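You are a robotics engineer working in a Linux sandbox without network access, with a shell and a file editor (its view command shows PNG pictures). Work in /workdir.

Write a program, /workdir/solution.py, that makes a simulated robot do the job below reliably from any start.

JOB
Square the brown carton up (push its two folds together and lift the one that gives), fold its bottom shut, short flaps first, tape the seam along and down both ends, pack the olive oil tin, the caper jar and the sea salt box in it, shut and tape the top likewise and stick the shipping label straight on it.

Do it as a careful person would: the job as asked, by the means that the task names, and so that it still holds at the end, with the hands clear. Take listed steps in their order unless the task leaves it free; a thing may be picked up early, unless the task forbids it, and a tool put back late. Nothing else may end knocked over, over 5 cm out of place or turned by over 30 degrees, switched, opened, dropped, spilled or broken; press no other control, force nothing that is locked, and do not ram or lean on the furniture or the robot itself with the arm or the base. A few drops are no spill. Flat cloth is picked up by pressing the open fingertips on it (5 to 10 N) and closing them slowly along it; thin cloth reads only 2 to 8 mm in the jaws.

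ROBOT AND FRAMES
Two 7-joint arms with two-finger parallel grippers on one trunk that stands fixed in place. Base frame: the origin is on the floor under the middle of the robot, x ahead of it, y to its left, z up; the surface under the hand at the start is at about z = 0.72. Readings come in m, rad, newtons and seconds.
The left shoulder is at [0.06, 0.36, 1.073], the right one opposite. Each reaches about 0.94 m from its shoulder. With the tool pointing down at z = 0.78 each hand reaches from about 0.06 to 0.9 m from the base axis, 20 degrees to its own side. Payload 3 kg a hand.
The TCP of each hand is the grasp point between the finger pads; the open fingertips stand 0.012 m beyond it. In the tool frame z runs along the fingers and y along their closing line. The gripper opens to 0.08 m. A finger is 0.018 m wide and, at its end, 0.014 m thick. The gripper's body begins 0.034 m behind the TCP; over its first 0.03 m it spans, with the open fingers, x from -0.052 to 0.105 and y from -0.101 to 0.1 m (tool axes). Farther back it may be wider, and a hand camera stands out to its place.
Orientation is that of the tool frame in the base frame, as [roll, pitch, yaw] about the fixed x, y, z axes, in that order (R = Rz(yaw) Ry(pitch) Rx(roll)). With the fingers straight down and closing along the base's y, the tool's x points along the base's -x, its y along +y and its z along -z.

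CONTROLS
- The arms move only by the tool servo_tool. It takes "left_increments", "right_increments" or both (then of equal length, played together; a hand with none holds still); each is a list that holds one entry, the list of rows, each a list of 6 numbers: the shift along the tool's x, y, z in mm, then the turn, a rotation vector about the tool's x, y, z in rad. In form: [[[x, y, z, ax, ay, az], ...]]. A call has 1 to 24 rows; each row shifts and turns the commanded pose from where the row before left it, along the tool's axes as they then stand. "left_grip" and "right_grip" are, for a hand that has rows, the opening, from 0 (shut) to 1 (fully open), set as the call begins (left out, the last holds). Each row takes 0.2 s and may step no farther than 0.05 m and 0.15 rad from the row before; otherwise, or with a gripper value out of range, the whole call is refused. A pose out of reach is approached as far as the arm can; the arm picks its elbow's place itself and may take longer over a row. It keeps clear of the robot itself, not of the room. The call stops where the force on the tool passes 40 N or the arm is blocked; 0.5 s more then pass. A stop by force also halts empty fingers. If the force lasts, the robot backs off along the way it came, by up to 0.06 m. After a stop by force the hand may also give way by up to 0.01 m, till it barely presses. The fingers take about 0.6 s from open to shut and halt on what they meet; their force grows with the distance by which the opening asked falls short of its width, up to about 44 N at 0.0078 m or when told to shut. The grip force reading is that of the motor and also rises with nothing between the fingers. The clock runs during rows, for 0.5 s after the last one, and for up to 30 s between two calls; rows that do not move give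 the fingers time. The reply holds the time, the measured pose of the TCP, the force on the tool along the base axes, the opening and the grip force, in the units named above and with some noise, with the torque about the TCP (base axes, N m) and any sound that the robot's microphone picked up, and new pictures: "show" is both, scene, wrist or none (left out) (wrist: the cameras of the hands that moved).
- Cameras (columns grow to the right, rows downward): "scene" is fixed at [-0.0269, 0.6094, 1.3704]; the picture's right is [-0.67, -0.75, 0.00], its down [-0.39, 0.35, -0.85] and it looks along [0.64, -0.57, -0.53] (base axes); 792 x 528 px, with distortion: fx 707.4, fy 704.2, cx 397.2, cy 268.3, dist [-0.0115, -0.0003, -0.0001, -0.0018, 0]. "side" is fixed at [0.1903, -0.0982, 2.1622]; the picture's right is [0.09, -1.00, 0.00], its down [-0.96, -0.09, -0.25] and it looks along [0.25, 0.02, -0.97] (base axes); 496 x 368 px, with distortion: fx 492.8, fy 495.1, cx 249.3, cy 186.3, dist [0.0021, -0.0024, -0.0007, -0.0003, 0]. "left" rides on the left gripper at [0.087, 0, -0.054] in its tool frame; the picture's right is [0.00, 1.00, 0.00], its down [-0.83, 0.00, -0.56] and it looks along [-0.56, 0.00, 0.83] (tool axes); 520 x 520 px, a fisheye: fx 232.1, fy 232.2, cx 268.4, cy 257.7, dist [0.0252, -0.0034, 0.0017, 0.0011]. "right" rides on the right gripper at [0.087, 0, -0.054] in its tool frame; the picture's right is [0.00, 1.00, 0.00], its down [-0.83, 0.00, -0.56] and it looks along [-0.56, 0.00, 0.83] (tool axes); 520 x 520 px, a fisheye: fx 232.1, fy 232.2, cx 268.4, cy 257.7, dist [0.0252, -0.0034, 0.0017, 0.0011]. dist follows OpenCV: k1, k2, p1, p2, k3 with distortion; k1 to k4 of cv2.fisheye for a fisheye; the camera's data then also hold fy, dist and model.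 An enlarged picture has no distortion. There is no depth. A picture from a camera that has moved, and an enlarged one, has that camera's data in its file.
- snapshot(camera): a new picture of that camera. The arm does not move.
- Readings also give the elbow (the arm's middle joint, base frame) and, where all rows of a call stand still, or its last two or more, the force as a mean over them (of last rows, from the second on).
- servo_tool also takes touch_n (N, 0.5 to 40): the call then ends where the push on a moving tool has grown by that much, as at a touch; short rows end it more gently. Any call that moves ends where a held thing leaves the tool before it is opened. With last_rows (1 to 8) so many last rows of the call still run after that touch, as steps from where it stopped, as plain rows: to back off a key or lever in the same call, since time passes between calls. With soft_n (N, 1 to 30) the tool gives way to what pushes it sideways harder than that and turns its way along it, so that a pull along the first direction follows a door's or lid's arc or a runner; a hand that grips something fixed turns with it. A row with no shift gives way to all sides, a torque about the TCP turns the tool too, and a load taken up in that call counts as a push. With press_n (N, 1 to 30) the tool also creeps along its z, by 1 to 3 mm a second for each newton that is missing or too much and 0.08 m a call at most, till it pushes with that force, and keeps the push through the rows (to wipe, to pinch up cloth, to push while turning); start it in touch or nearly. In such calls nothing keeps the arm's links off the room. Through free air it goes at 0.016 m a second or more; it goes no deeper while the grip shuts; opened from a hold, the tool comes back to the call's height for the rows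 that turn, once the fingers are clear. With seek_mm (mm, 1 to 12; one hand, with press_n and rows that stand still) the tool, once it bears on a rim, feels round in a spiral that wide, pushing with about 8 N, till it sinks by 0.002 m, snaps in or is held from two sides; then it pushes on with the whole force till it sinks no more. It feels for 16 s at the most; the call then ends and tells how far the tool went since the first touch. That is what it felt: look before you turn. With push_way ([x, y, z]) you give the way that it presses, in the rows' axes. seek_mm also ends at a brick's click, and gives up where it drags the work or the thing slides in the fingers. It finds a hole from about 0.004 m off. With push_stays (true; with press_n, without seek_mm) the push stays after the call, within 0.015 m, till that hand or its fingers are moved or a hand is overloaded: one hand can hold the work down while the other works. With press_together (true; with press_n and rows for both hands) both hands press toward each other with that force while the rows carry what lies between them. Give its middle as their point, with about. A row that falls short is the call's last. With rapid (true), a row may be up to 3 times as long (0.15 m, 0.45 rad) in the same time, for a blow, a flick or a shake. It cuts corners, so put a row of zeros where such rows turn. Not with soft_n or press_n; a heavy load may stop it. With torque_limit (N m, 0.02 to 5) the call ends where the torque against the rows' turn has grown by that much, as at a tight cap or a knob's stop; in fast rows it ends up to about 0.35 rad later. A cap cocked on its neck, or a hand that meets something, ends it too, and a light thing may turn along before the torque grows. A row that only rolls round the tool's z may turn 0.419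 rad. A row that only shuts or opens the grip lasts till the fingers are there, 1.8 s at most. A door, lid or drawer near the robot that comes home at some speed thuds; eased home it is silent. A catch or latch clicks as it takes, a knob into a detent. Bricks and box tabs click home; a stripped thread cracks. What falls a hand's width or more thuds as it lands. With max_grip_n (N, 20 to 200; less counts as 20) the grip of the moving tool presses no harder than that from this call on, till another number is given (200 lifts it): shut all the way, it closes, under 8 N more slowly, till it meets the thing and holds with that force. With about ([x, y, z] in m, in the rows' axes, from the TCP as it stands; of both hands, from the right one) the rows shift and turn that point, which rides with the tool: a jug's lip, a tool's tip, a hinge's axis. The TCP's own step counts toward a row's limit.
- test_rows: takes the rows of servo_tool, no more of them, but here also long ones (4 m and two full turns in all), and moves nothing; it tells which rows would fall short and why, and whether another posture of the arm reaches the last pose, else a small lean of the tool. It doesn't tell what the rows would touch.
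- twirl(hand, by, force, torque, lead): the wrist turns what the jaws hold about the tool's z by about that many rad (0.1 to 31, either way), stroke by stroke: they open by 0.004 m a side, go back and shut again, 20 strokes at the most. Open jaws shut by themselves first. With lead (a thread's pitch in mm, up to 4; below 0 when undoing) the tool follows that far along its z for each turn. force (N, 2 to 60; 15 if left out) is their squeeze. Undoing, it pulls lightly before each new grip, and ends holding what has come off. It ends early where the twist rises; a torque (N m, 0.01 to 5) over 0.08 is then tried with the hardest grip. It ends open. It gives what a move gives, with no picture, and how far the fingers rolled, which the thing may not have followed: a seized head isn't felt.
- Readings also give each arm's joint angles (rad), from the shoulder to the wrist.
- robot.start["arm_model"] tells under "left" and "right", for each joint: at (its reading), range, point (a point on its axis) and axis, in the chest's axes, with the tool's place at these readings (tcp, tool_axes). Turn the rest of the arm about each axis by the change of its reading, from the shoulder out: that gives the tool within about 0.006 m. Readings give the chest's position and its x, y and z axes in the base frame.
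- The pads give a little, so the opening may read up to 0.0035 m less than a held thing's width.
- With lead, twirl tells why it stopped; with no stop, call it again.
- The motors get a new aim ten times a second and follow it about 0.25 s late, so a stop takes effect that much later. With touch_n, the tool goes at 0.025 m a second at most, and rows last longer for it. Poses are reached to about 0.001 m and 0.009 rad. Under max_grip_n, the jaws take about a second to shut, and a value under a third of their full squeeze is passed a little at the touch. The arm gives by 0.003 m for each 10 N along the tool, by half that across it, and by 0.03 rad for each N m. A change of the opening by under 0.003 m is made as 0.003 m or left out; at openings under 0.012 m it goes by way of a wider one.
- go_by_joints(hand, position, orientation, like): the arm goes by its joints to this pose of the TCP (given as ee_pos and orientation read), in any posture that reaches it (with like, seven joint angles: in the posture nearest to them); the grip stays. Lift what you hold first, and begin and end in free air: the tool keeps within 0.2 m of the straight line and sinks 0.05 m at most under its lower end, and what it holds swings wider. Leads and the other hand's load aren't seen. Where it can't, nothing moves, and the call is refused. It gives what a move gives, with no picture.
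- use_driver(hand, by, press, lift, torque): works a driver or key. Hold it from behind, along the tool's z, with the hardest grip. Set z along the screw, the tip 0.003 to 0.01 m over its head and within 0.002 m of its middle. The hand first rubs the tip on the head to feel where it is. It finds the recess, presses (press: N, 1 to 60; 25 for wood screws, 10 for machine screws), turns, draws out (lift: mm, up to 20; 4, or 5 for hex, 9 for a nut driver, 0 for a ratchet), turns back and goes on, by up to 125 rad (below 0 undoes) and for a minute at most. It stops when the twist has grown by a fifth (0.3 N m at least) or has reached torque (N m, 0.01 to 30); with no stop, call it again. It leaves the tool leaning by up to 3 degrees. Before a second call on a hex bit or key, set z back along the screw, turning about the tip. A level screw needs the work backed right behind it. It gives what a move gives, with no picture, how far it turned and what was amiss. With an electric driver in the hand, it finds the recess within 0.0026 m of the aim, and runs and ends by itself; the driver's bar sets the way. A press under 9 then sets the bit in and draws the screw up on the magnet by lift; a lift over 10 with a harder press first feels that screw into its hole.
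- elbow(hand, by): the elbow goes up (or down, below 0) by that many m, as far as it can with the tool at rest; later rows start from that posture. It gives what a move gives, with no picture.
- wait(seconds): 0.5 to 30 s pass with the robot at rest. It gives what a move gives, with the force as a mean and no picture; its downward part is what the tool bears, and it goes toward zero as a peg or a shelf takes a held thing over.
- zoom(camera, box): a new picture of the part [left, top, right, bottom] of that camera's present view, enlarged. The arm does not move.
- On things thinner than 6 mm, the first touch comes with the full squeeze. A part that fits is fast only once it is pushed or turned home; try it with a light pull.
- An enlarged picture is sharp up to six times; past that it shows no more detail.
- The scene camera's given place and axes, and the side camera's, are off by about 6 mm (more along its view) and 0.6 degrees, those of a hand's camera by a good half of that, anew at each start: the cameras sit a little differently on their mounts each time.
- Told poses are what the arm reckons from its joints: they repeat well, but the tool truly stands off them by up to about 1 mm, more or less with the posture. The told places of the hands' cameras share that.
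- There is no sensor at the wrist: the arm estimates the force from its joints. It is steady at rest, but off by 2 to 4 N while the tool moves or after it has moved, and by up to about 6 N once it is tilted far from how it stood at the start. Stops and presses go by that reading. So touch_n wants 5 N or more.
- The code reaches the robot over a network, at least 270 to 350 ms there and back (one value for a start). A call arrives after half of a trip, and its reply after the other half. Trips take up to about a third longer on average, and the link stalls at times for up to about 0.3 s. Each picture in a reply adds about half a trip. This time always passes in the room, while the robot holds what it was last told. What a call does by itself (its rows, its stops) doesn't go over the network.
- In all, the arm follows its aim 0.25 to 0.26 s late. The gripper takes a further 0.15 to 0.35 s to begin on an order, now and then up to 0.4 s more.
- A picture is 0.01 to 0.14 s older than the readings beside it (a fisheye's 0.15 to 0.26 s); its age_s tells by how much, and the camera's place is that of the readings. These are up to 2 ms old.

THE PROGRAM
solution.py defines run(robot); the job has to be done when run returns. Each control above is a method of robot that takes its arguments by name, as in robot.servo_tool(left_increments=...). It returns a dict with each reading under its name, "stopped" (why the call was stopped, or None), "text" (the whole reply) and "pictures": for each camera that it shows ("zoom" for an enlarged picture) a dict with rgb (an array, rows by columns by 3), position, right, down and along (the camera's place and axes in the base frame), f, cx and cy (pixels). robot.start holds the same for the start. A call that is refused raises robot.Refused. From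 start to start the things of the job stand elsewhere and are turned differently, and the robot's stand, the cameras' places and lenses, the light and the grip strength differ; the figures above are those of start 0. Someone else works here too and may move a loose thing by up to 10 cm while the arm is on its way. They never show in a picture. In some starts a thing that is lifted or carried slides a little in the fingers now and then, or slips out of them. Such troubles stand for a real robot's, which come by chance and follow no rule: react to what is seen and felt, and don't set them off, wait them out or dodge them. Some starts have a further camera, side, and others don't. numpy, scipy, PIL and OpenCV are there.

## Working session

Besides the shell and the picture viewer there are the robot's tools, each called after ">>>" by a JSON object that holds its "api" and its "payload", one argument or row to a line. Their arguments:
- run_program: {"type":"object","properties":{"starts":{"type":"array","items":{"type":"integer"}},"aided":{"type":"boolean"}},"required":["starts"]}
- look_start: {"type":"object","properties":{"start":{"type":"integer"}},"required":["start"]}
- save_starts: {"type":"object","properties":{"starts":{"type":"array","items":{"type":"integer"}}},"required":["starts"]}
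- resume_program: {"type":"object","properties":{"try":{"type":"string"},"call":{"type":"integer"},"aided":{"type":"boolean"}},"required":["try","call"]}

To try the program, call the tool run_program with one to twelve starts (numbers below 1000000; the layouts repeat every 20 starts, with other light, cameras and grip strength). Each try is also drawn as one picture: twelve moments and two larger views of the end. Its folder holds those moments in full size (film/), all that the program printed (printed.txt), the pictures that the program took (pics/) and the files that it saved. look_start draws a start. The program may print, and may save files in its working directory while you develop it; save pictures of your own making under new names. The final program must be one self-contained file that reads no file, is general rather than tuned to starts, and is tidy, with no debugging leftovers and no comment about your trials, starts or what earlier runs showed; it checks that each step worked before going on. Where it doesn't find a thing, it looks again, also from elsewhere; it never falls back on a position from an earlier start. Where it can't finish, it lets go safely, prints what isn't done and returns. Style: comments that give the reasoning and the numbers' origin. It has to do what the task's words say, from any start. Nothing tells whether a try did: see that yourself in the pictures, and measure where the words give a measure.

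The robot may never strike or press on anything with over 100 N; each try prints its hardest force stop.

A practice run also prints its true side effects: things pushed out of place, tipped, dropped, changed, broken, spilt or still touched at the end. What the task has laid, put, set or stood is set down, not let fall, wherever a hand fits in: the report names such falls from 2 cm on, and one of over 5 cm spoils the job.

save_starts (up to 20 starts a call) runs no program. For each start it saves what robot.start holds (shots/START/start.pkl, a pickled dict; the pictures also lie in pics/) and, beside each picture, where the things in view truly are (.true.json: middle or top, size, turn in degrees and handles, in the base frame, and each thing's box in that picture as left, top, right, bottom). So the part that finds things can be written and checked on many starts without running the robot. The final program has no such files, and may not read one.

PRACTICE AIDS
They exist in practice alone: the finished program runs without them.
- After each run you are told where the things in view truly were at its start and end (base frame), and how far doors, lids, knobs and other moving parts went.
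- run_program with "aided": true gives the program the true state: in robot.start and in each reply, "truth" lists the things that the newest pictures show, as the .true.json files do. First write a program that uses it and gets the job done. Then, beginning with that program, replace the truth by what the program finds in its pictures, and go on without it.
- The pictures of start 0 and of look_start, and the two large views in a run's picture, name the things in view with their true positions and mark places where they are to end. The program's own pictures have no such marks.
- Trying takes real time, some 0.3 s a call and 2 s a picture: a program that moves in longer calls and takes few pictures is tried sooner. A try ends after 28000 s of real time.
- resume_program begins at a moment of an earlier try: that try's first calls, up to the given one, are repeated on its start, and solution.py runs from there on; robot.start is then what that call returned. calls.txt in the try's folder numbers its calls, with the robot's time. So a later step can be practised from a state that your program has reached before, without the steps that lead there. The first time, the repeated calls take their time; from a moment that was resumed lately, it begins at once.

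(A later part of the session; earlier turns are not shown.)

```bash
cd /workdir/dev; cat src/a_base.py src/b_arms.py
```

```text
"""Square a flat carton, tape its bottom, pack it, tape its top and label it.

Everything is found with the two hand cameras, by fitting models made of blocks
to the edges in their pictures. Lengths are in m and angles in degrees. A pose
is a pair (position of the TCP, rotation matrix of the tool) in the base frame.
"""
import collections
import contextlib
import itertools
import math

import cv2
import numpy as np
from scipy.spatial.transform import Rotation

LEFT, RIGHT = 'left', 'right'
HANDS = (LEFT, RIGHT)
SIDE = {LEFT: 1, RIGHT: -1}
X, Y, Z = np.eye(3)

# From the robot's description.
TABLE = 0.72
SHOULDER = {hand: np.array([0.06, 0.36 * SIDE[hand], 1.073]) for hand in HANDS}
TIP = 0.012                                 # fingertips beyond the TCP
OPEN = 0.08
LENS = np.array([0.087, 0.0, -0.054])       # hand camera, in tool axes
GAZE = np.array([-0.562, 0.0, 0.827])

# The carton, measured in rectified pictures: half its inside length and width,
# the height between the hinges of the long flaps, and the board.
HALF_L, HALF_W, HEIGHT = 0.105, 0.07, 0.101
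FLAP, BOARD = 0.0705, 0.0037
SHORT_DROP = 0.004                          # the short flaps hinge that much lower
FLAP_INSET = 0.003                          # a flap is narrower than its wall by this a side
END = HALF_L + BOARD                        # outside of an end wall
RIM_UPRIGHT = TABLE + BOARD / 2 + HEIGHT    # upper hinges when it stands on its shut bottom
RIM_UPENDED = TABLE + FLAP + HEIGHT         # and when it stands on its open flaps

# The goods: length, width and height as they lie, and their colour's name.
TIN, JAR, SALT = 'olive oil tin', 'caper jar', 'sea salt box'
GOODS = {TIN: (0.122, 0.054, 0.04), JAR: (0.052, 0.052, 0.065), SALT: (0.08, 0.054, 0.04)}
LABEL_L, LABEL_W, LABEL_Z = 0.114, 0.076, TABLE + 0.075


class Trouble(Exception):
    """A step did not work out; the message says what was seen or felt."""


# ---------------------------------------------------------------- geometry

def vec(*values):
    return np.array(values, float)


def unit(v):
    v = np.asarray(v, float)
    return v / np.linalg.norm(v, axis=-1, keepdims=True)


def rot(axis, degrees):
    return Rotation.from_rotvec(unit(axis) * math.radians(degrees)).as_matrix()


def frame(z, x):
    """The rotation with this z axis whose x axis lies nearest to x."""
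    z = unit(z)
    x = unit(np.asarray(x, float) - z * np.dot(x, z))
    return np.column_stack([x, np.cross(z, x), z])


def down(yaw):
    """Fingers straight down; at yaw 0 the camera is on the robot's side."""
    return rot(Z, yaw) @ frame(-Z, -X)


def moved(pose, by):
    return pose[0] + by, pose[1]


def raised(pose, by):
    return moved(pose, Z * by)


def backed(pose, by):
    """The pose drawn back along the fingers."""
    return moved(pose, -pose[1][:, 2] * by)


def wrap(angle, middle=0.0, period=360.0):
    return (angle - middle + period / 2) % period - period / 2 + middle


class Place:
    """A level frame: an origin and a turn about the vertical."""

    def __init__(self, x, y, yaw, z=TABLE):
        self.origin, self.yaw, self.axes = vec(x, y, z), float(yaw), rot(Z, yaw)
        self.x, self.y = self.axes[:, 0], self.axes[:, 1]

    def at(self, x, y, z=0.0):
        return self.origin + self.axes @ vec(x, y, z)

    def local(self, points):
        return (np.asarray(points) - self.origin) @ self.axes

    def spread(self, points):
        return self.origin + np.asarray(points) @ self.axes.T

    def level(self, z):
        return Place(*self.origin[:2], self.yaw, z)

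    def shifted(self, x, y, turn=0.0):
        return Place(*self.at(x, y)[:2], self.yaw + turn, self.origin[2])

    @property
    def numbers(self):
        return vec(*self.origin[:2], self.yaw)

    def apart(self, other):
        return float(np.linalg.norm((self.origin - other.origin)[:2]))


# ---------------------------------------------------------------- models
# A model is an array of blocks; a block is a corner and its three edges.

def cuboid(middle, size, axes=np.eye(3)):
    edges = (axes * size).T
    return np.array([[np.asarray(middle) - edges.sum(0) / 2, *edges]])


def disc(middle, radius, thickness, axes=np.eye(3)):
    """Eight bars across one another make a sixteen-sided disc."""
    size = (2 * radius * 0.994, 2 * radius * math.tan(math.pi / 16), thickness)
    return np.vstack([cuboid(middle, size, axes @ rot(Z, 22.5 * k)) for k in range(8)])


def placed(blocks, axes, origin):
    blocks = blocks @ axes.T
    blocks[:, 0] += origin
    return blocks


def carton_blocks(skew, upper, lower):
    """The carton about its middle, x along its length and z along its walls.

    skew shears the +y wall toward +x. upper and lower hold the inward bends of
    the flaps on the walls at +x, +y, -x and -y.
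    """
    shear = vec(math.sin(math.radians(skew)), math.cos(math.radians(skew)), 0) * HALF_W
    corners = [X * HALF_L - shear, X * HALF_L + shear, -X * HALF_L + shear, -X * HALF_L - shear]
    blocks = []
    for k, corner in enumerate(corners):
        span = corners[(k + 1) % 4] - corner
        along = unit(span)
        out = vec(along[1], -along[0], 0)
        half = HEIGHT / 2 - (0 if k % 2 else SHORT_DROP)
        blocks.append([corner - Z * half, span, out * BOARD, Z * 2 * half])
        for up, bend in ((Z, math.radians(upper[k])), (-Z, math.radians(lower[k]))):
            face = out * math.cos(bend) + up * math.sin(bend)
            reach = up * math.cos(bend) - out * math.sin(bend)
            hinge = corner + along * FLAP_INSET + up * half + (out - face) * BOARD / 2
            blocks.append([hinge, span - along * 2 * FLAP_INSET, face * BOARD, reach * FLAP])
    return np.array(blocks)


def lying_carton(p):
    """p: x, y, yaw and the rise of the short walls (2 degrees when flat).

    x, y is the middle of the long wall that lies on the table; yaw points along
    the walls, from the bottom flaps to the top flaps. The fold that gives is on
    the right.
    """
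    rise = math.radians(p[3])
    axes = np.column_stack([-Y, Z, -X])
    middle = vec(0, -HALF_W * math.cos(rise), BOARD + HALF_W * math.sin(rise))
    blocks = placed(carton_blocks(90 - p[3], (0,) * 4, (0,) * 4), axes, middle)
    return placed(blocks, rot(Z, p[2]), vec(p[0], p[1], TABLE))


def standing_carton(rim, lower):
    """The model for p: x, y, yaw, skew and the four upper flaps' bends."""
    def model(p):
        return placed(carton_blocks(p[3], p[4:8], (lower,) * 4), rot(Z, p[2]), vec(p[0], p[1], rim - HEIGHT / 2))
    return model


def carton_on_end(p):
    """p: x, y, yaw of the carton that lies on an end wall, open toward -x, and its flaps' bends."""
    return placed(carton_blocks(0, p[3:7], (90,) * 4), rot(Z, p[2]) @ rot(Y, -90), vec(p[0], p[1], TABLE + END))


# The gun in its own frame: origin in the middle of the handle, x toward the
# nose, z up as it lies on the table. Measured in rectified pictures.
GUN_Z = TABLE + 0.029
GUN_ROLL = vec(0.1215, 0.0255, 0)
GUN_ROLLER, ROLLER_R = vec(0.225, -0.032, 0), 0.012
GUN_RED = np.vstack([cuboid((0, 0, 0), (0.127, 0.02, 0.028)), disc(GUN_ROLL + Z * 0.024, 0.0375, 0.004)])


def gun_model(p):
    return placed(GUN_RED, rot(Z, p[2]), vec(p[0], p[1], GUN_Z))


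def label_model(z):
    """The model for p: x, y and the yaw of the label's length."""
    return lambda p: cuboid((p[0], p[1], z), (LABEL_L, LABEL_W, 0.0004), rot(Z, p[2]))


def good_model(name, size, floor=TABLE):
    """The model for p: x, y, yaw. Of the jar only the lid has a colour of its own."""
    if name == JAR:
        return lambda p: disc((p[0], p[1], floor + size[2] - 0.006), 0.025, 0.012)
    return lambda p: cuboid((p[0], p[1], floor + size[2] / 2), size, rot(Z, p[2]))


# ---------------------------------------------------------------- the arms

EASY_YAW = {LEFT: -80, RIGHT: 60}           # the middle of each wrist's range over the table
CLEAR = 1.1                                 # a TCP this high clears everything on the table
FAST, SLOW, CREEP = 0.045, 0.014, 0.004     # m a row; a hard thing met at SLOW takes some 60 N


def lean_of(turn):
    """The shortest turn that takes fingers pointing down to where these point."""
    axis = np.cross(-Z, turn[:, 2])
    sine = np.linalg.norm(axis)
    return axis * (math.atan2(sine, -turn[2, 2]) / sine if sine > 1e-9 else 0)


def yaw_of(hand, turn):
    level = Rotation.from_rotvec(-lean_of(turn)).as_matrix() @ turn @ down(0).T
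    return wrap(math.degrees(math.atan2(level[1, 0], level[0, 0])), EASY_YAW[hand])


def route(hand, start, end):
    """Poses from start to end that turn the wrist the way round that its joint allows."""
    yaws, leans = [yaw_of(hand, pose[1]) for pose in (start, end)], [lean_of(pose[1]) for pose in (start, end)]
    count = int((abs(yaws[1] - yaws[0]) + math.degrees(np.linalg.norm(leans[1] - leans[0]))) / 7.5) + 1
    return [(start[0] + (end[0] - start[0]) * k,
             Rotation.from_rotvec(leans[0] + (leans[1] - leans[0]) * k).as_matrix()
             @ down(yaws[0] + (yaws[1] - yaws[0]) * k)) for k in np.linspace(0, 1, count + 1)[1:]]


def easy_posture(hand, pose):
    """About the joint angles that reach the pose with the elbow up.

    The arms pick their own postures and drift toward their limits, so they return to this between steps.
    """
    x, y, _ = pose[0] - pose[1][:, 2] * 0.207 - SHOULDER[hand]
    bearing = math.atan2(y, x)
    return [-SIDE[hand] * bearing, 0, 0, 2, 0, 1.1, SIDE[hand] * (math.radians(yaw_of(hand, pose[1])) - bearing)]


def stretch(hand, pose):
    """From the shoulder to the wrist, which lies 0.207 m behind the TCP and 0.088 m to the side; 0.719 m at most."""
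    flange = pose[0] - pose[1][:, 2] * 0.207 - SHOULDER[hand]
    along = flange @ pose[1][:, 2]
    return math.hypot(along, math.sqrt(max(flange @ flange - along ** 2, 0)) - 0.088)


def within_reach(hand, pose):
    """The last joint turns 164 degrees either way from a hand yawed by 45 degrees."""
    x, y, _ = pose[0] - pose[1][:, 2] * 0.207 - SHOULDER[hand]
    return stretch(hand, pose) < 0.7 and abs(yaw_of(hand, pose[1]) - math.degrees(math.atan2(y, x)) + 45 * SIDE[hand]) < 155


def elbow_room(hand, point):
    """How much nearer to the shoulder an upright hand could be and still rise: the elbow folds no more at 0.3 m."""
    return float(np.linalg.norm((point - SHOULDER[hand])[:2])) - 0.3


def way_up(hand, pose):
    """Straight up to the clear height, but in or out where the arm's reach ends."""
    limit, way = max(stretch(hand, pose), 0.7), []
    inward = unit((SHOULDER[hand] - pose[0]) * (1, 1, 0)) * 0.003
    for z in np.linspace(pose[0][2], CLEAR, int((CLEAR - pose[0][2]) / FAST) + 2)[1:]:
        pose = raised(pose, z - pose[0][2])
        while stretch(hand, pose) > limit:
            pose = moved(pose, inward)
        while stretch(hand, pose) < 0.225:
            pose = moved(pose, -inward)
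        way.append(pose)
    return way


class Arms:
    """Moves the hands through poses of the base frame and keeps the last readings."""

    def __init__(self, robot):
        self.robot, self.reading, self.heard = robot, {}, ''
        self.call('wait', seconds=0.5)
        self.aim = {hand: self.pose(hand) for hand in HANDS}

    def call(self, control, **arguments):
        try:
            reply = getattr(self.robot, control)(**arguments)
        except self.robot.Refused as refusal:
            raise Trouble(f'{control} was refused: {refusal}') from None
        self.reading.update(reply)
        self.heard += ''.join(line for line in reply['text'].splitlines() if line.startswith('heard'))
        return reply

    def pose(self, hand):
        return (np.array(self.reading[hand + '_ee_pos']),
                Rotation.from_euler('xyz', self.reading[hand + '_orientation']).as_matrix())

    def opening(self, hand):
        return self.reading[hand + '_opening']

    def force(self, hand):
        return np.array(self.reading[hand + '_contact_force'])

    def rows(self, hand, poses):
        return [[[*map(float, a[1].T @ (b[0] - a[0]) * 1000), *map(float, Rotation.from_matrix(a[1].T @ b[1]).as_rotvec())]
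                 for a, b in zip([self.aim[hand], *poses], poses)]]

    def can(self, hand, poses):
        """Whether the arm would get through these poses, 24 at most."""
        return 'fall short' not in self.call('test_rows', **{hand + '_increments': self.rows(hand, poses)})['text']

    def move(self, step=FAST, turn=0.14, grip=None, rest=0, **options):
        """Take left and/or right through a pose or a list of poses, in straight lines and in step.

        step and turn limit a row, grip is the opening of the moving hands and rest adds still rows.
        """
        ways = {hand: options.pop(hand) for hand in HANDS if hand in options}
        ways = {hand: [self.aim[hand], *(way if isinstance(way, list) else [way])] for hand, way in ways.items()}
        legs = max(len(way) for way in ways.values())
        paths = {hand: [] for hand in ways}
        for leg in range(1, legs):
            spans = {}
            for hand, way in ways.items():
                start, end = way[min(leg - 1, len(way) - 1)], way[min(leg, len(way) - 1)]
                spans[hand] = start, end[0] - start[0], Rotation.from_matrix(start[1].T @ end[1]).as_rotvec()
            count = max(1, *(math.ceil(max(np.linalg.norm(shift) / step, np.linalg.norm(twist) / turn) - 1e-6)
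                             for _, shift, twist in spans.values()))
            for hand, (start, shift, twist) in spans.items():
                paths[hand] += [(start[0] + shift * k, start[1] @ Rotation.from_rotvec(twist * k).as_matrix())
                                for k in np.arange(1, count + 1) / count]
        paths = {hand: path + path[-1:] * rest for hand, path in paths.items()}
        total = max(len(path) for path in paths.values())
        for first in range(0, total, 24):
            arguments = dict(options)
            for hand, path in paths.items():
                arguments[hand + '_increments'] = self.rows(hand, path[first:first + 24])
                if grip is not None:
                    arguments[hand + '_grip'] = min(1.0, grip / OPEN)
            reply = self.call('servo_tool', **arguments)
            short = 'out of reach' in reply['text']
            for hand, path in paths.items():
                # After a stop or a row that fell short the robot goes on from where it is.
                self.aim[hand] = self.pose(hand) if reply['stopped'] or short else path[first:first + 24][-1]
            if short or (reply['stopped'] and 'touch_n' not in options):
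                raise Trouble(reply['stopped'] or 'a pose was out of reach')
            if reply['stopped']:
                break
        return reply

    def go(self, **options):
        """Like move, for long ways through free air."""
        for hand in HANDS:
            if hand in options:
                poses = options[hand] if isinstance(options[hand], list) else [options[hand]]
                options[hand] = [p for a, b in zip([self.aim[hand], *poses], poses) for p in route(hand, a, b)]
        return self.move(**options)

    def both(self, poses, values, **options):
        """Move the left hand through poses(1, value) and the right through poses(-1, value)."""
        return self.move(**{hand: [poses(SIDE[hand], value) for value in values] for hand in HANDS}, **options)

    def grip(self, hand, opening, **options):
        """Four still rows cover the fingers' delay and their travel."""
        self.move(grip=opening, rest=3, **{hand: self.aim[hand]}, **options)
        return self.opening(hand)

    def rise(self, *hands):
        low = {hand: way_up(hand, self.aim[hand]) for hand in hands if self.aim[hand][0][2] < CLEAR - 0.02}
        if low:
            self.move(**low)

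    def ease(self, hand, pose):
        """Go to a high pose in an easy posture."""
        self.rise(hand)
        try:
            self.call('go_by_joints', hand=hand, position=[*map(float, pose[0])], like=easy_posture(hand, pose),
                      orientation=[*map(float, Rotation.from_matrix(pose[1]).as_euler('xyz'))])
            self.aim[hand] = self.pose(hand)
        except Trouble:
            self.go(**{hand: pose})

    def park(self, hand):
        """Out of the other arm's way."""
        self.ease(hand, (vec(0.45, 0.25, CLEAR), down(-60)) if hand == LEFT else (vec(0.45, -0.65, CLEAR), down(20)))
```

```bash
cd /workdir/dev; cat src/c_vision.py
```

```text
# ---------------------------------------------------------------- pictures

# Colours as hue, its tolerance, and least and greatest saturation in the plane
# (log red/green, log blue/green), with white at the origin. Light and shade
# leave these alone, and the table's blue tells each camera's colour cast.
TABLE_CHROMA = (-0.18, 0.13)
TINTS = {'table': (144, 28, 0.13, 0.38), 'card': (-59, 16, 0.23, 0.66), 'tape': (-59, 16, 0.6, 9),
         'red': (-5, 16, 0.6, 9), 'brass': (-70, 22, 0.62, 9),
         TIN: (-120, 35, 0.18, 9), JAR: (39, 20, 0.4, 9), SALT: (140, 18, 0.45, 9)}
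GOOD_TINTS = {TIN: TIN, JAR: JAR, SALT: (SALT, 'white')}


def ramp(value, middle, width):
    return np.clip(0.5 + (value - middle) / width, 0, 1)


class Eye:
    """What is learned about a hand camera: its colour cast and how it sits on its mount."""

    def __init__(self, rgb):
        seen = rgb[60:300, 100:420].reshape(-1, 3) + 3.0
        chroma = np.log(seen[:, ::2] / seen[:, 1:2])
        middle = vec(*TABLE_CHROMA)
        for radius in (0.2, 0.12, 0.08, 0.08):      # climb to the table's cluster
            near = np.linalg.norm(chroma - middle, axis=1) < radius
            if not near.any():
                raise Trouble('the table is not in view')
            middle = np.median(chroma[near], axis=0)
        self.cast = (middle - TABLE_CHROMA).astype(np.float32)
        self.table_level = float(np.median(seen[near, 1]))
        self.mount = np.zeros(6)                    # shift and turn, in the camera's axes


class View:
    """A fisheye picture with its place in the room."""

    def __init__(self, picture, eye):
        self.picture, self.eye, self.tints = picture, eye, {}
        self.rgb = cv2.GaussianBlur(picture['rgb'].astype(np.float32), (0, 0), 0.6)
        smooth = cv2.GaussianBlur(self.rgb, (0, 0), 0.7) + 3
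        a, b = np.moveaxis(np.log(smooth[..., ::2] / smooth[..., 1:2]) - eye.cast, -1, 0)
        self.hue, self.saturation = np.degrees(np.arctan2(b, a)), np.hypot(a, b)
        self.level = smooth[..., 1] / eye.table_level
        self.settle()

    def settle(self):
        told = np.array([self.picture[key] for key in ('right', 'down', 'along')]).T
        self.position = self.picture['position'] + told @ self.eye.mount[:3]
        self.axes = told @ Rotation.from_rotvec(self.eye.mount[3:]).as_matrix()

    def tint(self, name):
        """From 0 to 1 for each pixel: how well it has this colour, or one of these."""
        if name not in self.tints:
            if isinstance(name, tuple):
                match = np.max([self.tint(one) for one in name], axis=0)
            elif name == 'white':
                match = ramp(-self.saturation, -0.13, 0.06) * ramp(self.level, 1.1, 0.2)
            else:
                hue, spread, least, most = TINTS[name]
                match = (ramp(-abs(wrap(self.hue - hue)), -spread, 8)
                         * ramp(self.saturation, least, 0.06) * ramp(-self.saturation, -most, 0.1))
            self.tints[name] = match.astype(np.float32)
        return self.tints[name]

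    def project(self, points):
        """Pixels of these points, and whether each lies in the free part of the picture."""
        c = self.picture
        x, y, z = np.moveaxis((points - self.position) @ self.axes, -1, 0)
        across = np.hypot(x, y) + 1e-12
        angle = np.arctan2(across, z)
        scale = angle * np.polyval([*c['dist'][::-1], 1], angle ** 2) / across
        u, v = c['f'] * x * scale + c['cx'], c['fy'] * y * scale + c['cy']
        # The image circle ends at 62 degrees; the hand's own fingers begin 15 degrees under the middle.
        return np.stack([u, v], -1).astype(np.float32), (angle < 1.05) & (y * scale < 0.26)

    def sample(self, image, points):
        """The image's values at an array of points, rows by columns by 3."""
        pixels, free = self.project(points)
        return cv2.remap(image, pixels[..., 0], pixels[..., 1], cv2.INTER_LINEAR), free


def first_hit(blocks, origin, rays):
    """How far each ray runs till it meets a block."""
    inverse = np.linalg.inv(blocks[:, 1:])
    start = np.einsum('bi,bij->bj', origin - blocks[:, 0], inverse)
    way = np.einsum('ri,bij->rbj', rays, inverse)
    way[abs(way) < 1e-9] = 1e-9
    a, b = -start / way, (1 - start) / way
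    enter, leave = np.minimum(a, b).max(-1), np.maximum(a, b).min(-1)
    return np.where((enter < leave) & (enter > 0), enter, np.inf).min(1)


class Outline:
    """Points on those edges of a model that a view sees against something behind."""

    def __init__(self, blocks, view, spacing=0.006):
        eye = np.einsum('bi,bij->bj', view.position - blocks[:, 0], np.linalg.inv(blocks[:, 1:]))
        facing = np.stack([eye < 0, eye > 1], -1)
        index, local, way = [], [], []
        for b, k, s, t in itertools.product(range(len(blocks)), range(3), (0, 1), (0, 1)):
            i, j = (k + 1) % 3, (k + 2) % 3
            count = int(np.linalg.norm(blocks[b, k + 1]) / spacing)
            if count and facing[b, i, s] != facing[b, j, t]:
                spots = np.zeros((count, 3))
                spots[:, i], spots[:, j], spots[:, k] = s, t, (np.arange(count) + 0.5) / count
                index += [b] * count
                local += [*spots]
                way += [blocks[b, k + 1]] * count
        self.index, self.local = np.array(index), np.array(local)
        points = self.points(blocks)
        sight = points - view.position
        distance = np.linalg.norm(sight, axis=1)
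        out = unit(np.cross(way, sight))
        middles = blocks[:, 0] + blocks[:, 1:].sum(1) / 2
        out *= np.sign(((points - middles[self.index]) * out).sum(1))[:, None]
        pixel = distance / view.picture['f']
        behind = first_hit(blocks, view.position, unit(sight + out * pixel[:, None] * 1.5)) - distance
        keep = (behind > 0.006) & view.project(points)[1]
        self.index, self.local, self.out = self.index[keep], self.local[keep], out[keep]
        self.pixel, self.bare = pixel[keep], np.isinf(behind[keep])

    def points(self, blocks):
        own = blocks[self.index]
        return own[:, 0] + np.einsum('ni,nij->nj', self.local, own[:, 1:])

    def search(self, blocks, view, tint, reach):
        """For each point, how many pixels farther out the picture has its edge, and how clearly."""
        steps = np.arange(-reach - 3, reach + 3.1, 0.5)
        line = self.points(blocks)[:, None] + (self.out * self.pixel[:, None])[:, None] * steps[:, None]
        colour, own = view.sample(view.rgb, line)[0], view.sample(view.tint(tint), line)[0]
        slope = np.linalg.norm(colour[:, 2:] - colour[:, :-2], axis=-1)
        before, at, after = slope[:, 4:-6], slope[:, 5:-5], slope[:, 6:-4]
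        contrast = at / (colour[:, 6:-6].mean(-1) + 25)
        # The thing's colour has to lie inside the edge and, on the bare outline, not outside it.
        clear = np.clip(contrast / 0.12, 0, 1) ** 2 * own[:, 1:-11] * (1 - 0.8 * self.bare[:, None] * own[:, 11:-1])
        clear *= (at >= before) & (at > after)
        best = np.argmax(clear * np.sqrt(contrast) * np.exp(-(steps[6:-6] / reach) ** 2), axis=1)
        pick = np.arange(len(best)), best
        bend = np.minimum(before[pick] - 2 * at[pick] + after[pick], -1e-6)
        return steps[6:-6][best] + np.clip((before[pick] - after[pick]) / bend / 4, -0.25, 0.25), clear[pick]


def fit(model, guess, spread, views, tint, calibrate=False, reaches=(12, 8, 5, 3, 2, 2)):
    """Pull the model's edges onto those in the pictures; returns its numbers and the share that agree.

    spread is how far each number may be from the guess. With calibrate, the
    mounts of the cameras are fitted too (told to be off by about 3 mm and 0.35 degrees).
    """
    eyes = list(dict.fromkeys(view.eye for view in views)) if calibrate else []
    count = len(guess)
    prior = np.concatenate([guess, np.zeros(6 * len(eyes))])
    scale = np.concatenate([spread, np.tile([0.003] * 3 + [0.005] * 3, len(eyes))])
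    numbers = np.concatenate([guess, *(eye.mount for eye in eyes)]).astype(float)
    agree = 0.0
    for reach in reaches:
        blocks = model(numbers[:count])
        nudged = [model(numbers[:count] + step * 1e-3) for step in np.diag(spread)]
        slopes, misses, weights = [], [], []
        for view in views:
            outline = Outline(blocks, view)
            if not len(outline.index):
                continue
            miss, weight = outline.search(blocks, view, tint, reach)
            points, out = outline.points(blocks), outline.out / outline.pixel[:, None]
            slope = np.zeros((len(points), len(numbers)))
            slope[:, :count] = np.stack([((outline.points(b) - points) * out).sum(1) * 1e3 for b in nudged], 1)
            if calibrate:
                k = count + 6 * eyes.index(view.eye)
                lever = np.cross(points - view.position, out)
                slope[:, k:k + 6] = -np.hstack([out @ view.axes, lever @ view.axes]) * scale[k:k + 6]
            slopes, misses, weights = slopes + [slope], misses + [miss], weights + [weight]
        if not slopes:
            return numbers[:count], 0.0
        slope, miss, weight = np.vstack(slopes), np.concatenate(misses), np.concatenate(weights)
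        step = np.zeros(len(numbers))
        for tolerance in (reach, reach / 2, reach / 3, reach / 3):
            # Neighbouring points err together, so each counts for a quarter.
            robust = weight / (1 + ((miss - slope @ step) / tolerance) ** 2) ** 2 / 4
            step = np.linalg.solve(slope.T @ (slope * robust[:, None]) + np.eye(len(step)),
                                   slope.T @ (miss * robust) + (prior - numbers) / scale)
        numbers += step * scale
        agree = float(np.mean((abs(miss - slope @ step) < 1.3) & (weight > 0.2)))
        for k, eye in enumerate(eyes):
            eye.mount = numbers[count + 6 * k:count + 6 * k + 6].copy()
        for view in views:
            view.settle()
    return numbers[:count], agree


# The room from above, in squares of 2 mm: all that the arms can reach on the table.
GRID = 0.002
PLAN_X, PLAN_Y = np.arange(0.1, 1.15, GRID), np.arange(-0.85, 0.55, GRID)


def from_above(view, tint, z):
    """Where on the level z the view shows that colour, rows along x and columns along y."""
    points = np.stack([*np.meshgrid(PLAN_X, PLAN_Y, indexing='ij'), np.full((len(PLAN_X), len(PLAN_Y)), z)], -1)
    match, free = view.sample(view.tint(tint), points)
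    return ((match > 0.5) & free).astype(np.uint8)


def patches(view, tint, z, close=0.008, narrow=0.006, least=0.0004):
    """The patches of a colour on the level z, as their outlines' points; gaps are closed and narrow parts left out."""
    mask = from_above(view, tint, z)
    for operation, width in ((cv2.MORPH_CLOSE, close), (cv2.MORPH_OPEN, narrow)):
        mask = cv2.morphologyEx(mask, operation, np.ones((round(width / GRID) | 1,) * 2))
    outlines = cv2.findContours(mask, cv2.RETR_EXTERNAL, cv2.CHAIN_APPROX_NONE)[0]
    return [np.column_stack([PLAN_X[o[:, 0, 1]], PLAN_Y[o[:, 0, 0]]]).astype(np.float32)
            for o in outlines if cv2.contourArea(o) * GRID ** 2 > least]


def rectangle(points):
    """x, y, the yaw of the longer side, length and width of the least rectangle round the points."""
    (x, y), (a, b), yaw = cv2.minAreaRect(points * 1000)
    return x / 1000, y / 1000, wrap(yaw if a > b else yaw + 90, period=180), max(a, b) / 1000, min(a, b) / 1000


def best_fit(tries, views, tint, spread, least):
    """Of several (model, guess) pairs the fit that agrees best, as (numbers, model), or None."""
    results = [(*fit(model, guess, spread, views, tint), model) for model, guess in tries]
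    numbers, agree, model = max(results, key=lambda result: result[1], default=(None, 0, None))
    return (numbers, model) if agree > least else None


def find_table(views):
    """The x of the table's front edge and the y of its left and right edges."""
    blue = np.max([from_above(view, 'table', TABLE) for view in views], axis=0)
    blue = cv2.morphologyEx(blue, cv2.MORPH_OPEN, np.ones((3, 3)))
    count, labels, stats, _ = cv2.connectedComponentsWithStats(blue)
    if count < 2:
        raise Trouble('the table is not in view')
    blue = labels == 1 + np.argmax(stats[1:, cv2.CC_STAT_AREA])
    columns = blue[:, blue.any(0)]
    front = float(np.percentile(PLAN_X[columns.argmax(0)], 25))
    rows = blue[(PLAN_X > front + 0.02) & (PLAN_X < front + 0.4)]
    rows = rows[rows.any(1)]
    return (front, float(np.percentile(PLAN_Y[::-1][rows[:, ::-1].argmax(1)], 75)),
            float(np.percentile(PLAN_Y[rows.argmax(1)], 25)))


def find_flat_carton(views, on_table):
    tries = []
    for view in views:
        for patch in patches(view, 'card', TABLE + 0.008, narrow=0.06, least=0.03):
            patch = patch[[on_table(*point) for point in patch]]        # the floor is much like card
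            if len(patch) > 100:
                x, y, yaw, length, width = rectangle(patch)
                middle = Place(x, y, wrap(yaw + 90, period=180)).shifted(0, HALF_W)
                tries.append((lying_carton, vec(*middle.numbers, 2)))
    found = best_fit(tries, views, 'card', (0.02, 0.02, 5, 0.1), 0.6)
    return found and Place(*found[0][:3])


def find_gun(views, on_table):
    """The gun shows two red patches: the round hub and the long handle."""
    tries = []
    for view in views:
        shapes = [rectangle(patch) for patch in patches(view, 'red', GUN_Z + 0.02)]
        for hub, handle in itertools.permutations([s for s in shapes if on_table(*s[:2])], 2):
            way = vec(*hub[:2]) - handle[:2]
            if hub[4] > 0.06 and handle[3] > 0.09 and abs(np.linalg.norm(way) - np.linalg.norm(GUN_ROLL)) < 0.025:
                yaw = math.degrees(math.atan2(way[1], way[0]) - math.atan2(GUN_ROLL[1], GUN_ROLL[0]))
                tries.append((gun_model, Place(*hub[:2], yaw).shifted(*-GUN_ROLL[:2]).numbers))
    found = best_fit(tries, views, 'red', (0.01, 0.01, 5), 0.5)
    return found and Place(*found[0], GUN_Z)


def find_label(views, where, z=LABEL_Z):
    tries = []
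    for view in views:
        for patch in patches(view, 'white', z, close=0.012, least=0.004):
            x, y, yaw, length, width = rectangle(patch)
            if where(x, y) and abs(length - LABEL_L) < 0.02 and abs(width - LABEL_W) < 0.02:
                tries.append((label_model(z), vec(x, y, yaw)))
    found = best_fit(tries, views, 'white', (0.01, 0.01, 5), 0.5)
    return found and Place(*found[0], z)


def find_good(name, views, on_table):
    size = GOODS[name]
    tries = []
    for view in views:
        for patch in patches(view, name, TABLE + size[2] - 0.004, close=0.016, least=0.001):
            x, y, yaw, length, width = rectangle(patch)
            if on_table(x, y):
                # The salt box's blue leaves out a white band along one side.
                sides = (-0.008, 0.008) if name == SALT else (0,)
                tries += [(good_model(name, size), Place(x, y, yaw).shifted(0, side).numbers) for side in sides]
    found = best_fit(tries, views, GOOD_TINTS[name], (0.01, 0.01, 10), 0.35)
    return found and Place(*found[0])


def spout_ahead(tin, views):
    """The tin's place turned so that its x points to the brass spout, if a view shows that."""
    ends = np.array([[tin.at(s * x, y, 0.024) for x in np.arange(0.063, 0.075, 0.001) for y in np.linspace(-0.006, 0.006, 5)]
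                     for s in (1, -1)])
    ahead, behind = sum(view.sample(view.tint('brass'), ends)[0].mean(1) for view in views)
    return tin.shifted(0, 0, 180 * (behind > ahead + 0.03))


def refit(model, place, tint, first, close):
    """The place from the view that found it and a close one; None if by the close one it is not there any more."""
    numbers, agree = fit(model, place.numbers, (0.005, 0.005, 4), [close], tint)
    if agree < 0.2 or Place(*numbers).apart(place) > 0.012:
        return None
    return Place(*fit(model, numbers, (0.005, 0.005, 4), [first, close], tint, reaches=(5, 3, 2, 2))[0], place.origin[2])


def likeliest(model, shape, near, views):
    """Where within 0.18 m of a place the carton of this shape lies best inside its colour, for three ranges of yaw."""
    cloud = dots(model(vec(0, 0, 0, *shape)), 0.02)
    cloud = cloud[::len(cloud) // 200]
    shifts = np.array([(x, y, 0) for x, y in around(near, 0.18, 0.015)])
    for yaws in near.yaw + np.arange(-90, 91, 9).reshape(3, -1):
        scores = {}
        for yaw in yaws:
            points = shifts[:, None] + cloud @ rot(Z, yaw).T
            score = sum(np.where(free, match, 0.5).mean(1) for match, free in
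                        (view.sample(view.tint(('card', 'tape')), points) for view in views))
            scores[score.max()] = vec(*shifts[score.argmax(), :2], yaw, *shape)
        yield scores[max(scores)]


def bare_share(blocks, views):
    """The share of the points 6 mm inside the carton's expected outline that show no card; a few prove nothing."""
    bare = []
    for view in views:
        outline = Outline(blocks, view)
        points = (outline.points(blocks) - outline.out * 0.006)[outline.bare]
        points = points[np.isfinite(first_hit(blocks, view.position, unit(points - view.position)))]
        if len(points):
            match, free = view.sample(view.tint(('card', 'tape')), points[None])
            bare += list(match[free] < 0.3)
    return sum(bare) / (len(bare) + 10)


def lies_in(name, box, views):
    """Whether 3 square cm of a good's colour show through the carton's opening."""
    ticks = np.stack(np.meshgrid(np.arange(-HALF_L, HALF_L, GRID), np.arange(-HALF_W, HALF_W, GRID), 0), -1)[:, :, 0]
    return any((view.sample(view.tint(name), box.spread(ticks))[0] > 0.5).sum() * GRID ** 2 > 0.0003 for view in views)


def tape_cover(box, views):
    """The share of the seam that is taped, and how far the tape runs down the far and the near end.

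    The first view sees the far end and the second the near one. Tape is twice
    as saturated as the card beside it, except where it glares.
    """
    def taped(view, line):
        across = np.array([[box.at(x, y, z) for y in (-0.012, 0, 0.012, -0.045, 0.045)] for x, z in line])
        saturation = view.sample(view.saturation.astype(np.float32), across)[0]
        return saturation[:, :3].mean(1) > 1.3 * saturation[:, 3:].mean(1)

    seam = [(x, BOARD) for x in np.linspace(-0.1, 0.1, 41)]
    depths = np.arange(0.006, 0.07, 0.002)
    legs = [taped(view, [(s * END, -depth) for depth in depths]) for view, s in zip(views, (1, -1))]
    return (np.max([taped(view, seam) for view in views], axis=0).mean(),
            *(BOARD + depths[np.argmin([*leg[:-1], False])] for leg in legs))


def find_leaflet(view, room):
    """The x of the foot of the leaflet that leans at the back of the table, and the y of its two ends."""
    white = from_above(view, 'white', TABLE)
    white[:, (PLAN_Y > room.left - 0.02) | (PLAN_Y < room.right - 0.02)] = 0
    white[PLAN_X < room.front + 0.2] = 0
    white = cv2.morphologyEx(white, cv2.MORPH_CLOSE, np.ones((3, 3)))
    # Only the leaflet is white over 0.16 m across; the label is narrower.
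    white = cv2.morphologyEx(white, cv2.MORPH_OPEN, np.ones((1, int(0.16 / GRID))))
    columns = white.any(0)
    if columns.sum() * GRID < 0.2:
        return None
    y, x = PLAN_Y[columns], PLAN_X[white[:, columns].argmax(0)]
    foot = x < np.percentile(x, 30) + 0.03
    # It is 0.42 m wide; the feeder may hide its left end.
    return float(np.percentile(x[foot], 5)), float(max(y[foot].max(), y[foot].min() + 0.42)), float(y[foot].min())
```

```bash
cd /workdir/dev; cat src/d_poses.py
```

```text
# ---------------------------------------------------------------- how the hands meet the carton
# A standing carton is given as a Place: the middle of its rim (the upper hinges
# of the long flaps), x along the seam. s is +1 or -1 for the wall at +y or -y
# (long flaps) or at +x or -x (short flaps). A flap's bend counts inward.

def touching(turn, point, normal, opening=0.0, toward=None):
    """The pose whose fingertips just meet the plane through point; with toward, only the finger on that side."""
    tips = np.array([(x, s * (opening / 2 + y), TIP) for s in (1, -1) for x in (-0.009, 0.009) for y in (0, 0.014)])
    if toward is not None:
        tips = tips[tips[:, 1] * (turn[:, 1] @ toward) > 0]
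    tips = tips @ turn.T
    middle = tips.mean(0)
    return point - middle + normal * (middle @ normal - (tips @ normal).min()), turn


def leaning(place, s, lean):
    """Fingers down, closing along the place's x, leaning out toward s * y, the camera on that side too."""
    return place.axes @ rot(X, -s * lean) @ frame(-Z, s * Y)


def long_flap(box, s, bend):
    """The hinge of a long flap, its outer normal and its direction."""
    turn = box.axes @ rot(X, s * bend)
    return box.at(0, s * HALF_W), turn @ (s * Y), turn @ Z


def short_flap(box, s, bend, aside):
    turn = box.axes @ rot(Y, -s * bend)
    return box.at(s * HALF_L, aside, -SHORT_DROP), turn @ (s * X), turn @ Z


def vantage(point, azimuth, out=0.12, up=0.236, lean=18):
    """A hand whose camera looks at the point from that side, over its own fingers."""
    place = Place(*point[:2], azimuth, point[2])
    return place.at(out, 0, up), place.axes @ rot(Y, lean) @ frame(-Z, X)


def sliding(flat, s, stance, z=0.0):
    """An open hand on the flat carton; 2.5 mm into its surface, which is higher on the right, make 6 N."""
    ahead, aside, *swings = stance
    point = flat.at(ahead * (s < 0), s * 0.115 - HALF_W + aside, TIP + (0.007 if s > 0 else 0.01) + z)
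    return point, rot(Z, swings[s < 0]) @ leaning(flat, s, 0)


# While the carton rises both hands drift to the right by this much, which keeps the left one off the goods.
SQUARE_DRIFT = 0.07


def drift(rise):
    return np.interp(rise, [8, 40], [0, SQUARE_DRIFT])


def at_fold(flat, s, lean, y, z):
    """The inner corners of the fingertips at a fold of the lying carton."""
    turn = leaning(flat, s, lean)
    return flat.at(0, y, z) - turn @ vec(-0.009, 0, TIP), turn


def squaring(flat, rise, slack=0.0):
    """Both hands' poses when the short walls have risen by this much.

    Past 60 degrees the left wall would meet the hand's body, so from 56 on the
    left hand lifts its fold and the carton rocks over its right bottom edge. That
    hand leans only once the drift is over, for the lean brings its tips down to
    the table. The arms give 0.5 mm a newton: 11 mm of squeeze is the 20 N that
    let the right fingers lift their fold at first.
    """
    wall = math.radians(np.interp(rise, [0, 56, 72], [0, 56, 62]))
    rock = math.radians(rise) - wall
    squeeze = np.interp(rise, [8, 14, 25, 60, 90, 125], [0.011, 0.006, 0.003, 0.002, 0.002, 0.001]) - slack
    corner = -HALF_L - drift(rise)
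    left = at_fold(flat, 1, np.interp(rise, [42, 56, 66], [0, 9, 14]),
                   corner + 2 * HALF_L * math.cos(rock) + 0.003 * math.sin(math.radians(rise)) - squeeze,
                   (2 * HALF_L - 0.003) * math.sin(rock) + 0.0037)
    right = at_fold(flat, -1, np.interp(rise, [20, 60], [8, 0]),
                    corner - 2 * HALF_W * math.cos(wall) - 0.004 * math.sin(math.radians(min(rise, 90))) + squeeze,
                    (2 * HALF_W - 0.005) * math.sin(wall) + 0.004)
    return left, right


SWINGS = (-20, -28, -12, -35, -5)           # beyond these the hand's body would meet the flap


def level_pinch(place, point, swing):
    """The left hand level, its jaws one above the other and its camera on the left, at a level flap."""
    return point, place.axes @ rot(Z, swing) @ frame(X, Y)


def upright_pinch(box, s):
    return box.at(0, s * (HALF_W + BOARD / 2), FLAP - 0.018), box.axes @ down(180)


def short_push(box, s, bend, away=0.0):
    """The inner finger of an open hand on the outside of a short flap.

    It stands 10 mm toward the corner that is too wide, so that the flap, as it
    comes down between the long walls, wedges the carton square.
    """
    hinge, normal, way = short_flap(box, s, bend, s * 0.01)
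    reach = np.interp(bend, [90, 120, 150], [0.055, 0.05, 0.044])
    turn = box.axes @ rot(Y, s * 25) @ frame(-Z, -s * Y)
    return touching(turn, hinge + normal * (BOARD + away) + way * reach, normal, OPEN, -s * box.x)


def short_press(box, s, bend, lift=0.0):
    """The shut fingers' end on the top edge of a short flap; near its shut position on its face."""
    hinge, normal, way = short_flap(box, s, bend, 0.02)
    lean = np.interp(bend, [0, 25, 60, 90], [20, 30, 25, 15])
    turn = box.axes @ rot(Y, s * lean) @ frame(-Z, Y)
    if bend + lean < 85:
        position = hinge + normal * BOARD + way * (FLAP - SHORT_DROP) - turn[:, 2] * TIP
    else:
        position = touching(turn, hinge + normal * BOARD + way * np.interp(bend, [60, 80], [0.06, 0.052]), normal)[0]
    return position + Z * (lift - np.interp(bend, [15, 40, 70], [0.003, 0.002, 0.001])), turn


def long_press(box, s, bend, lift=0.0):
    """The fingers' ends on a long flap.

    A push from the side would slide the empty carton, so there they bear on the
    flap's top edge from above and hold it by friction. The two hands lean
    apart, the left one less: its wrist would pass through straight and flip.
    """
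    hinge, normal, way = long_flap(box, s, bend)
    lean = np.interp(bend, [0, 25, 38, 80], [20, 28, 28, 30] if s > 0 else [20, 35, 42, 58])
    turn = leaning(box, s, lean)
    empty = box.origin[2] > RIM_UPRIGHT + 0.01
    if empty and bend + lean < 90:
        depth = np.interp(bend, [15, 40, 70], [0.005, 0.003, 0.001])
        return hinge + normal * BOARD + way * FLAP + turn @ vec(0.003, 0, -TIP) + Z * (lift - depth), turn
    reach = np.interp(bend + lean, [90, 115], [0.066, 0.056]) if empty else 0.056
    position = touching(turn, hinge + normal * BOARD + way * reach, normal)[0]
    return position + normal * (lift if bend < 45 else 0) + Z * (lift - np.interp(bend, [70, 90], [0.001, 0.002])), turn


def hold_short(box, z, x=0.0, tilt=0.0):
    """The open left hand with a finger on each short flap, close to the left long flap."""
    return touching(box.axes @ rot(X, -8) @ rot(Y, tilt) @ frame(-Z, Y), box.at(x, 0.028, z), Z, OPEN)


def hold_long(box, z):
    """The open left hand with a finger on each long flap, leaning away from the right arm's way."""
    return touching(box.axes @ rot(Z, -58) @ rot(Y, -40) @ frame(-Z, X), box.at(-0.043, 0, BOARD + z), Z, OPEN)


def hold_side(box, z):
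    """The open left hand on the left rim, clear of the tape."""
    return touching(leaning(box, 1, 35), box.at(0, 0.055, BOARD + z), Z, OPEN)


def at_wall(box, s, gap, lean, opening, x=0.0, z=-0.025):
    return touching(leaning(box, s, lean), box.at(x, s * (HALF_W + BOARD + gap), z), s * box.y, opening)


def nudging(box, s, gap):
    return at_wall(box, s, gap, 30 if box.origin[2] > RIM_UPRIGHT + 0.01 else 15, OPEN)


def clamping(box, s, gap):
    """Nearly level, so that the fingers' ends bear on the wall: their sides are too smooth to hold it."""
    return at_wall(box, s, gap, 82, 0.05, x=-0.055, z=-0.02)


def splaying(box, s, bend, away=0.0):
    """The fingers on the inside of a long flap that is bent outward (below 0)."""
    hinge, normal, way = long_flap(box, s, bend)
    point = hinge + way * np.interp(bend, [-150, -90], [0.045, 0.055]) - normal * away
    return touching(leaning(box, s, np.interp(bend, [-90, -20], [3, 20])), point, -normal, 0.06)


def unsplaying(box, s, bend, away=0.0):
    """The side of the fingers at the edge of a splayed long flap; once it is up, their tips on its outside."""
    hinge, normal, way = long_flap(box, s, bend)
    turn = leaning(box, s, 25)
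    if bend < -25:
        return hinge + way * FLAP + normal * BOARD + turn[:, 0] * (0.009 + away), turn
    return touching(turn, hinge + way * 0.058 + normal * (BOARD + away), normal, 0.06)


def quarter_turn(start, end):
    """Middles and turns of a carton that is lifted, tipped away from the robot by 90 degrees and lowered.

    start and end are Places at its middle. Midway that is 0.22 m up: its corners
    hang 0.135 m under it and have to pass over the label feeder.
    """
    way = [(start.origin + Z * 0.02, np.eye(3))]
    for share in np.linspace(0, 1, 16):
        middle = start.origin + (end.origin - start.origin) * share
        middle[2] = TABLE + 0.22
        way.append((middle, rot(Z, start.yaw + (end.yaw - start.yaw) * share) @ rot(Y, 90 * share) @ start.axes.T))
    return way + [(end.origin + Z * 0.012, way[-1][1])]


def carried(pose, about, way):
    return [(middle + turn @ (pose[0] - about), turn @ pose[1]) for middle, turn in way]


# The gun is taken where its handle ends at the roll, as near its centre of weight
# as the fingers get. That leaves 0.2 N m, which a weak grip does not hold, so the hand
# leans back till the camera's housing lies on the handle's end and stops it from tipping.
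GUN_GRASP = vec(0.05, 0, 0.002), rot(Y, -19) @ down(0)


def gun_at(box, x, z, lean):
    """The gun's frame with its roller's axis at x along the seam and z over the shut flaps.

    At lean 0 its nose points straight down; a greater lean tips the handle toward the robot.
    """
    axes = box.axes @ rot(Y, -lean) @ np.column_stack([-Z, X, -Y])
    return box.at(x, 0, BOARD + z) - axes @ GUN_ROLLER, axes


def holding(thing, grasp):
    """The hand's pose that puts a thing, gripped so, at this pose."""
    return thing[0] + thing[1] @ grasp[0], thing[1] @ grasp[1]


def top_grip(place, z, lean, roll=0):
    """The fingertips at the height z over a place, closing across its x, the camera toward +x."""
    turn = place.axes @ rot(X, roll) @ rot(Y, lean) @ frame(-Z, X)
    return place.level(z).origin - turn[:, 2] * TIP, turn


def label_pinch(place, x, y, z, pitch=35):
    """The left hand's fingertips at a point of the place, pointing along its x and pitched down."""
    turn = place.axes @ rot(Y, pitch) @ frame(X, Y)
    return place.at(x, y, z) - turn[:, 2] * TIP, turn


def label_way(label):
    """The hand's way to the label's near end, and back with the label.

    Pinched 20 mm in at a pitch of 35 degrees, its end bends up by 12 mm.
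    """
    def at(x, z):
        return label_pinch(label, x - LABEL_L / 2 + 0.02, 0, z + 0.012)
    return ([at(-0.04, 0.03), at(-0.04, -0.006), at(-0.004, -0.006), at(0, 0)],
            [at(-0.01, 0.004), at(-0.03, 0.015), at(-0.06, 0.04), at(-0.08, 0.13)])
```

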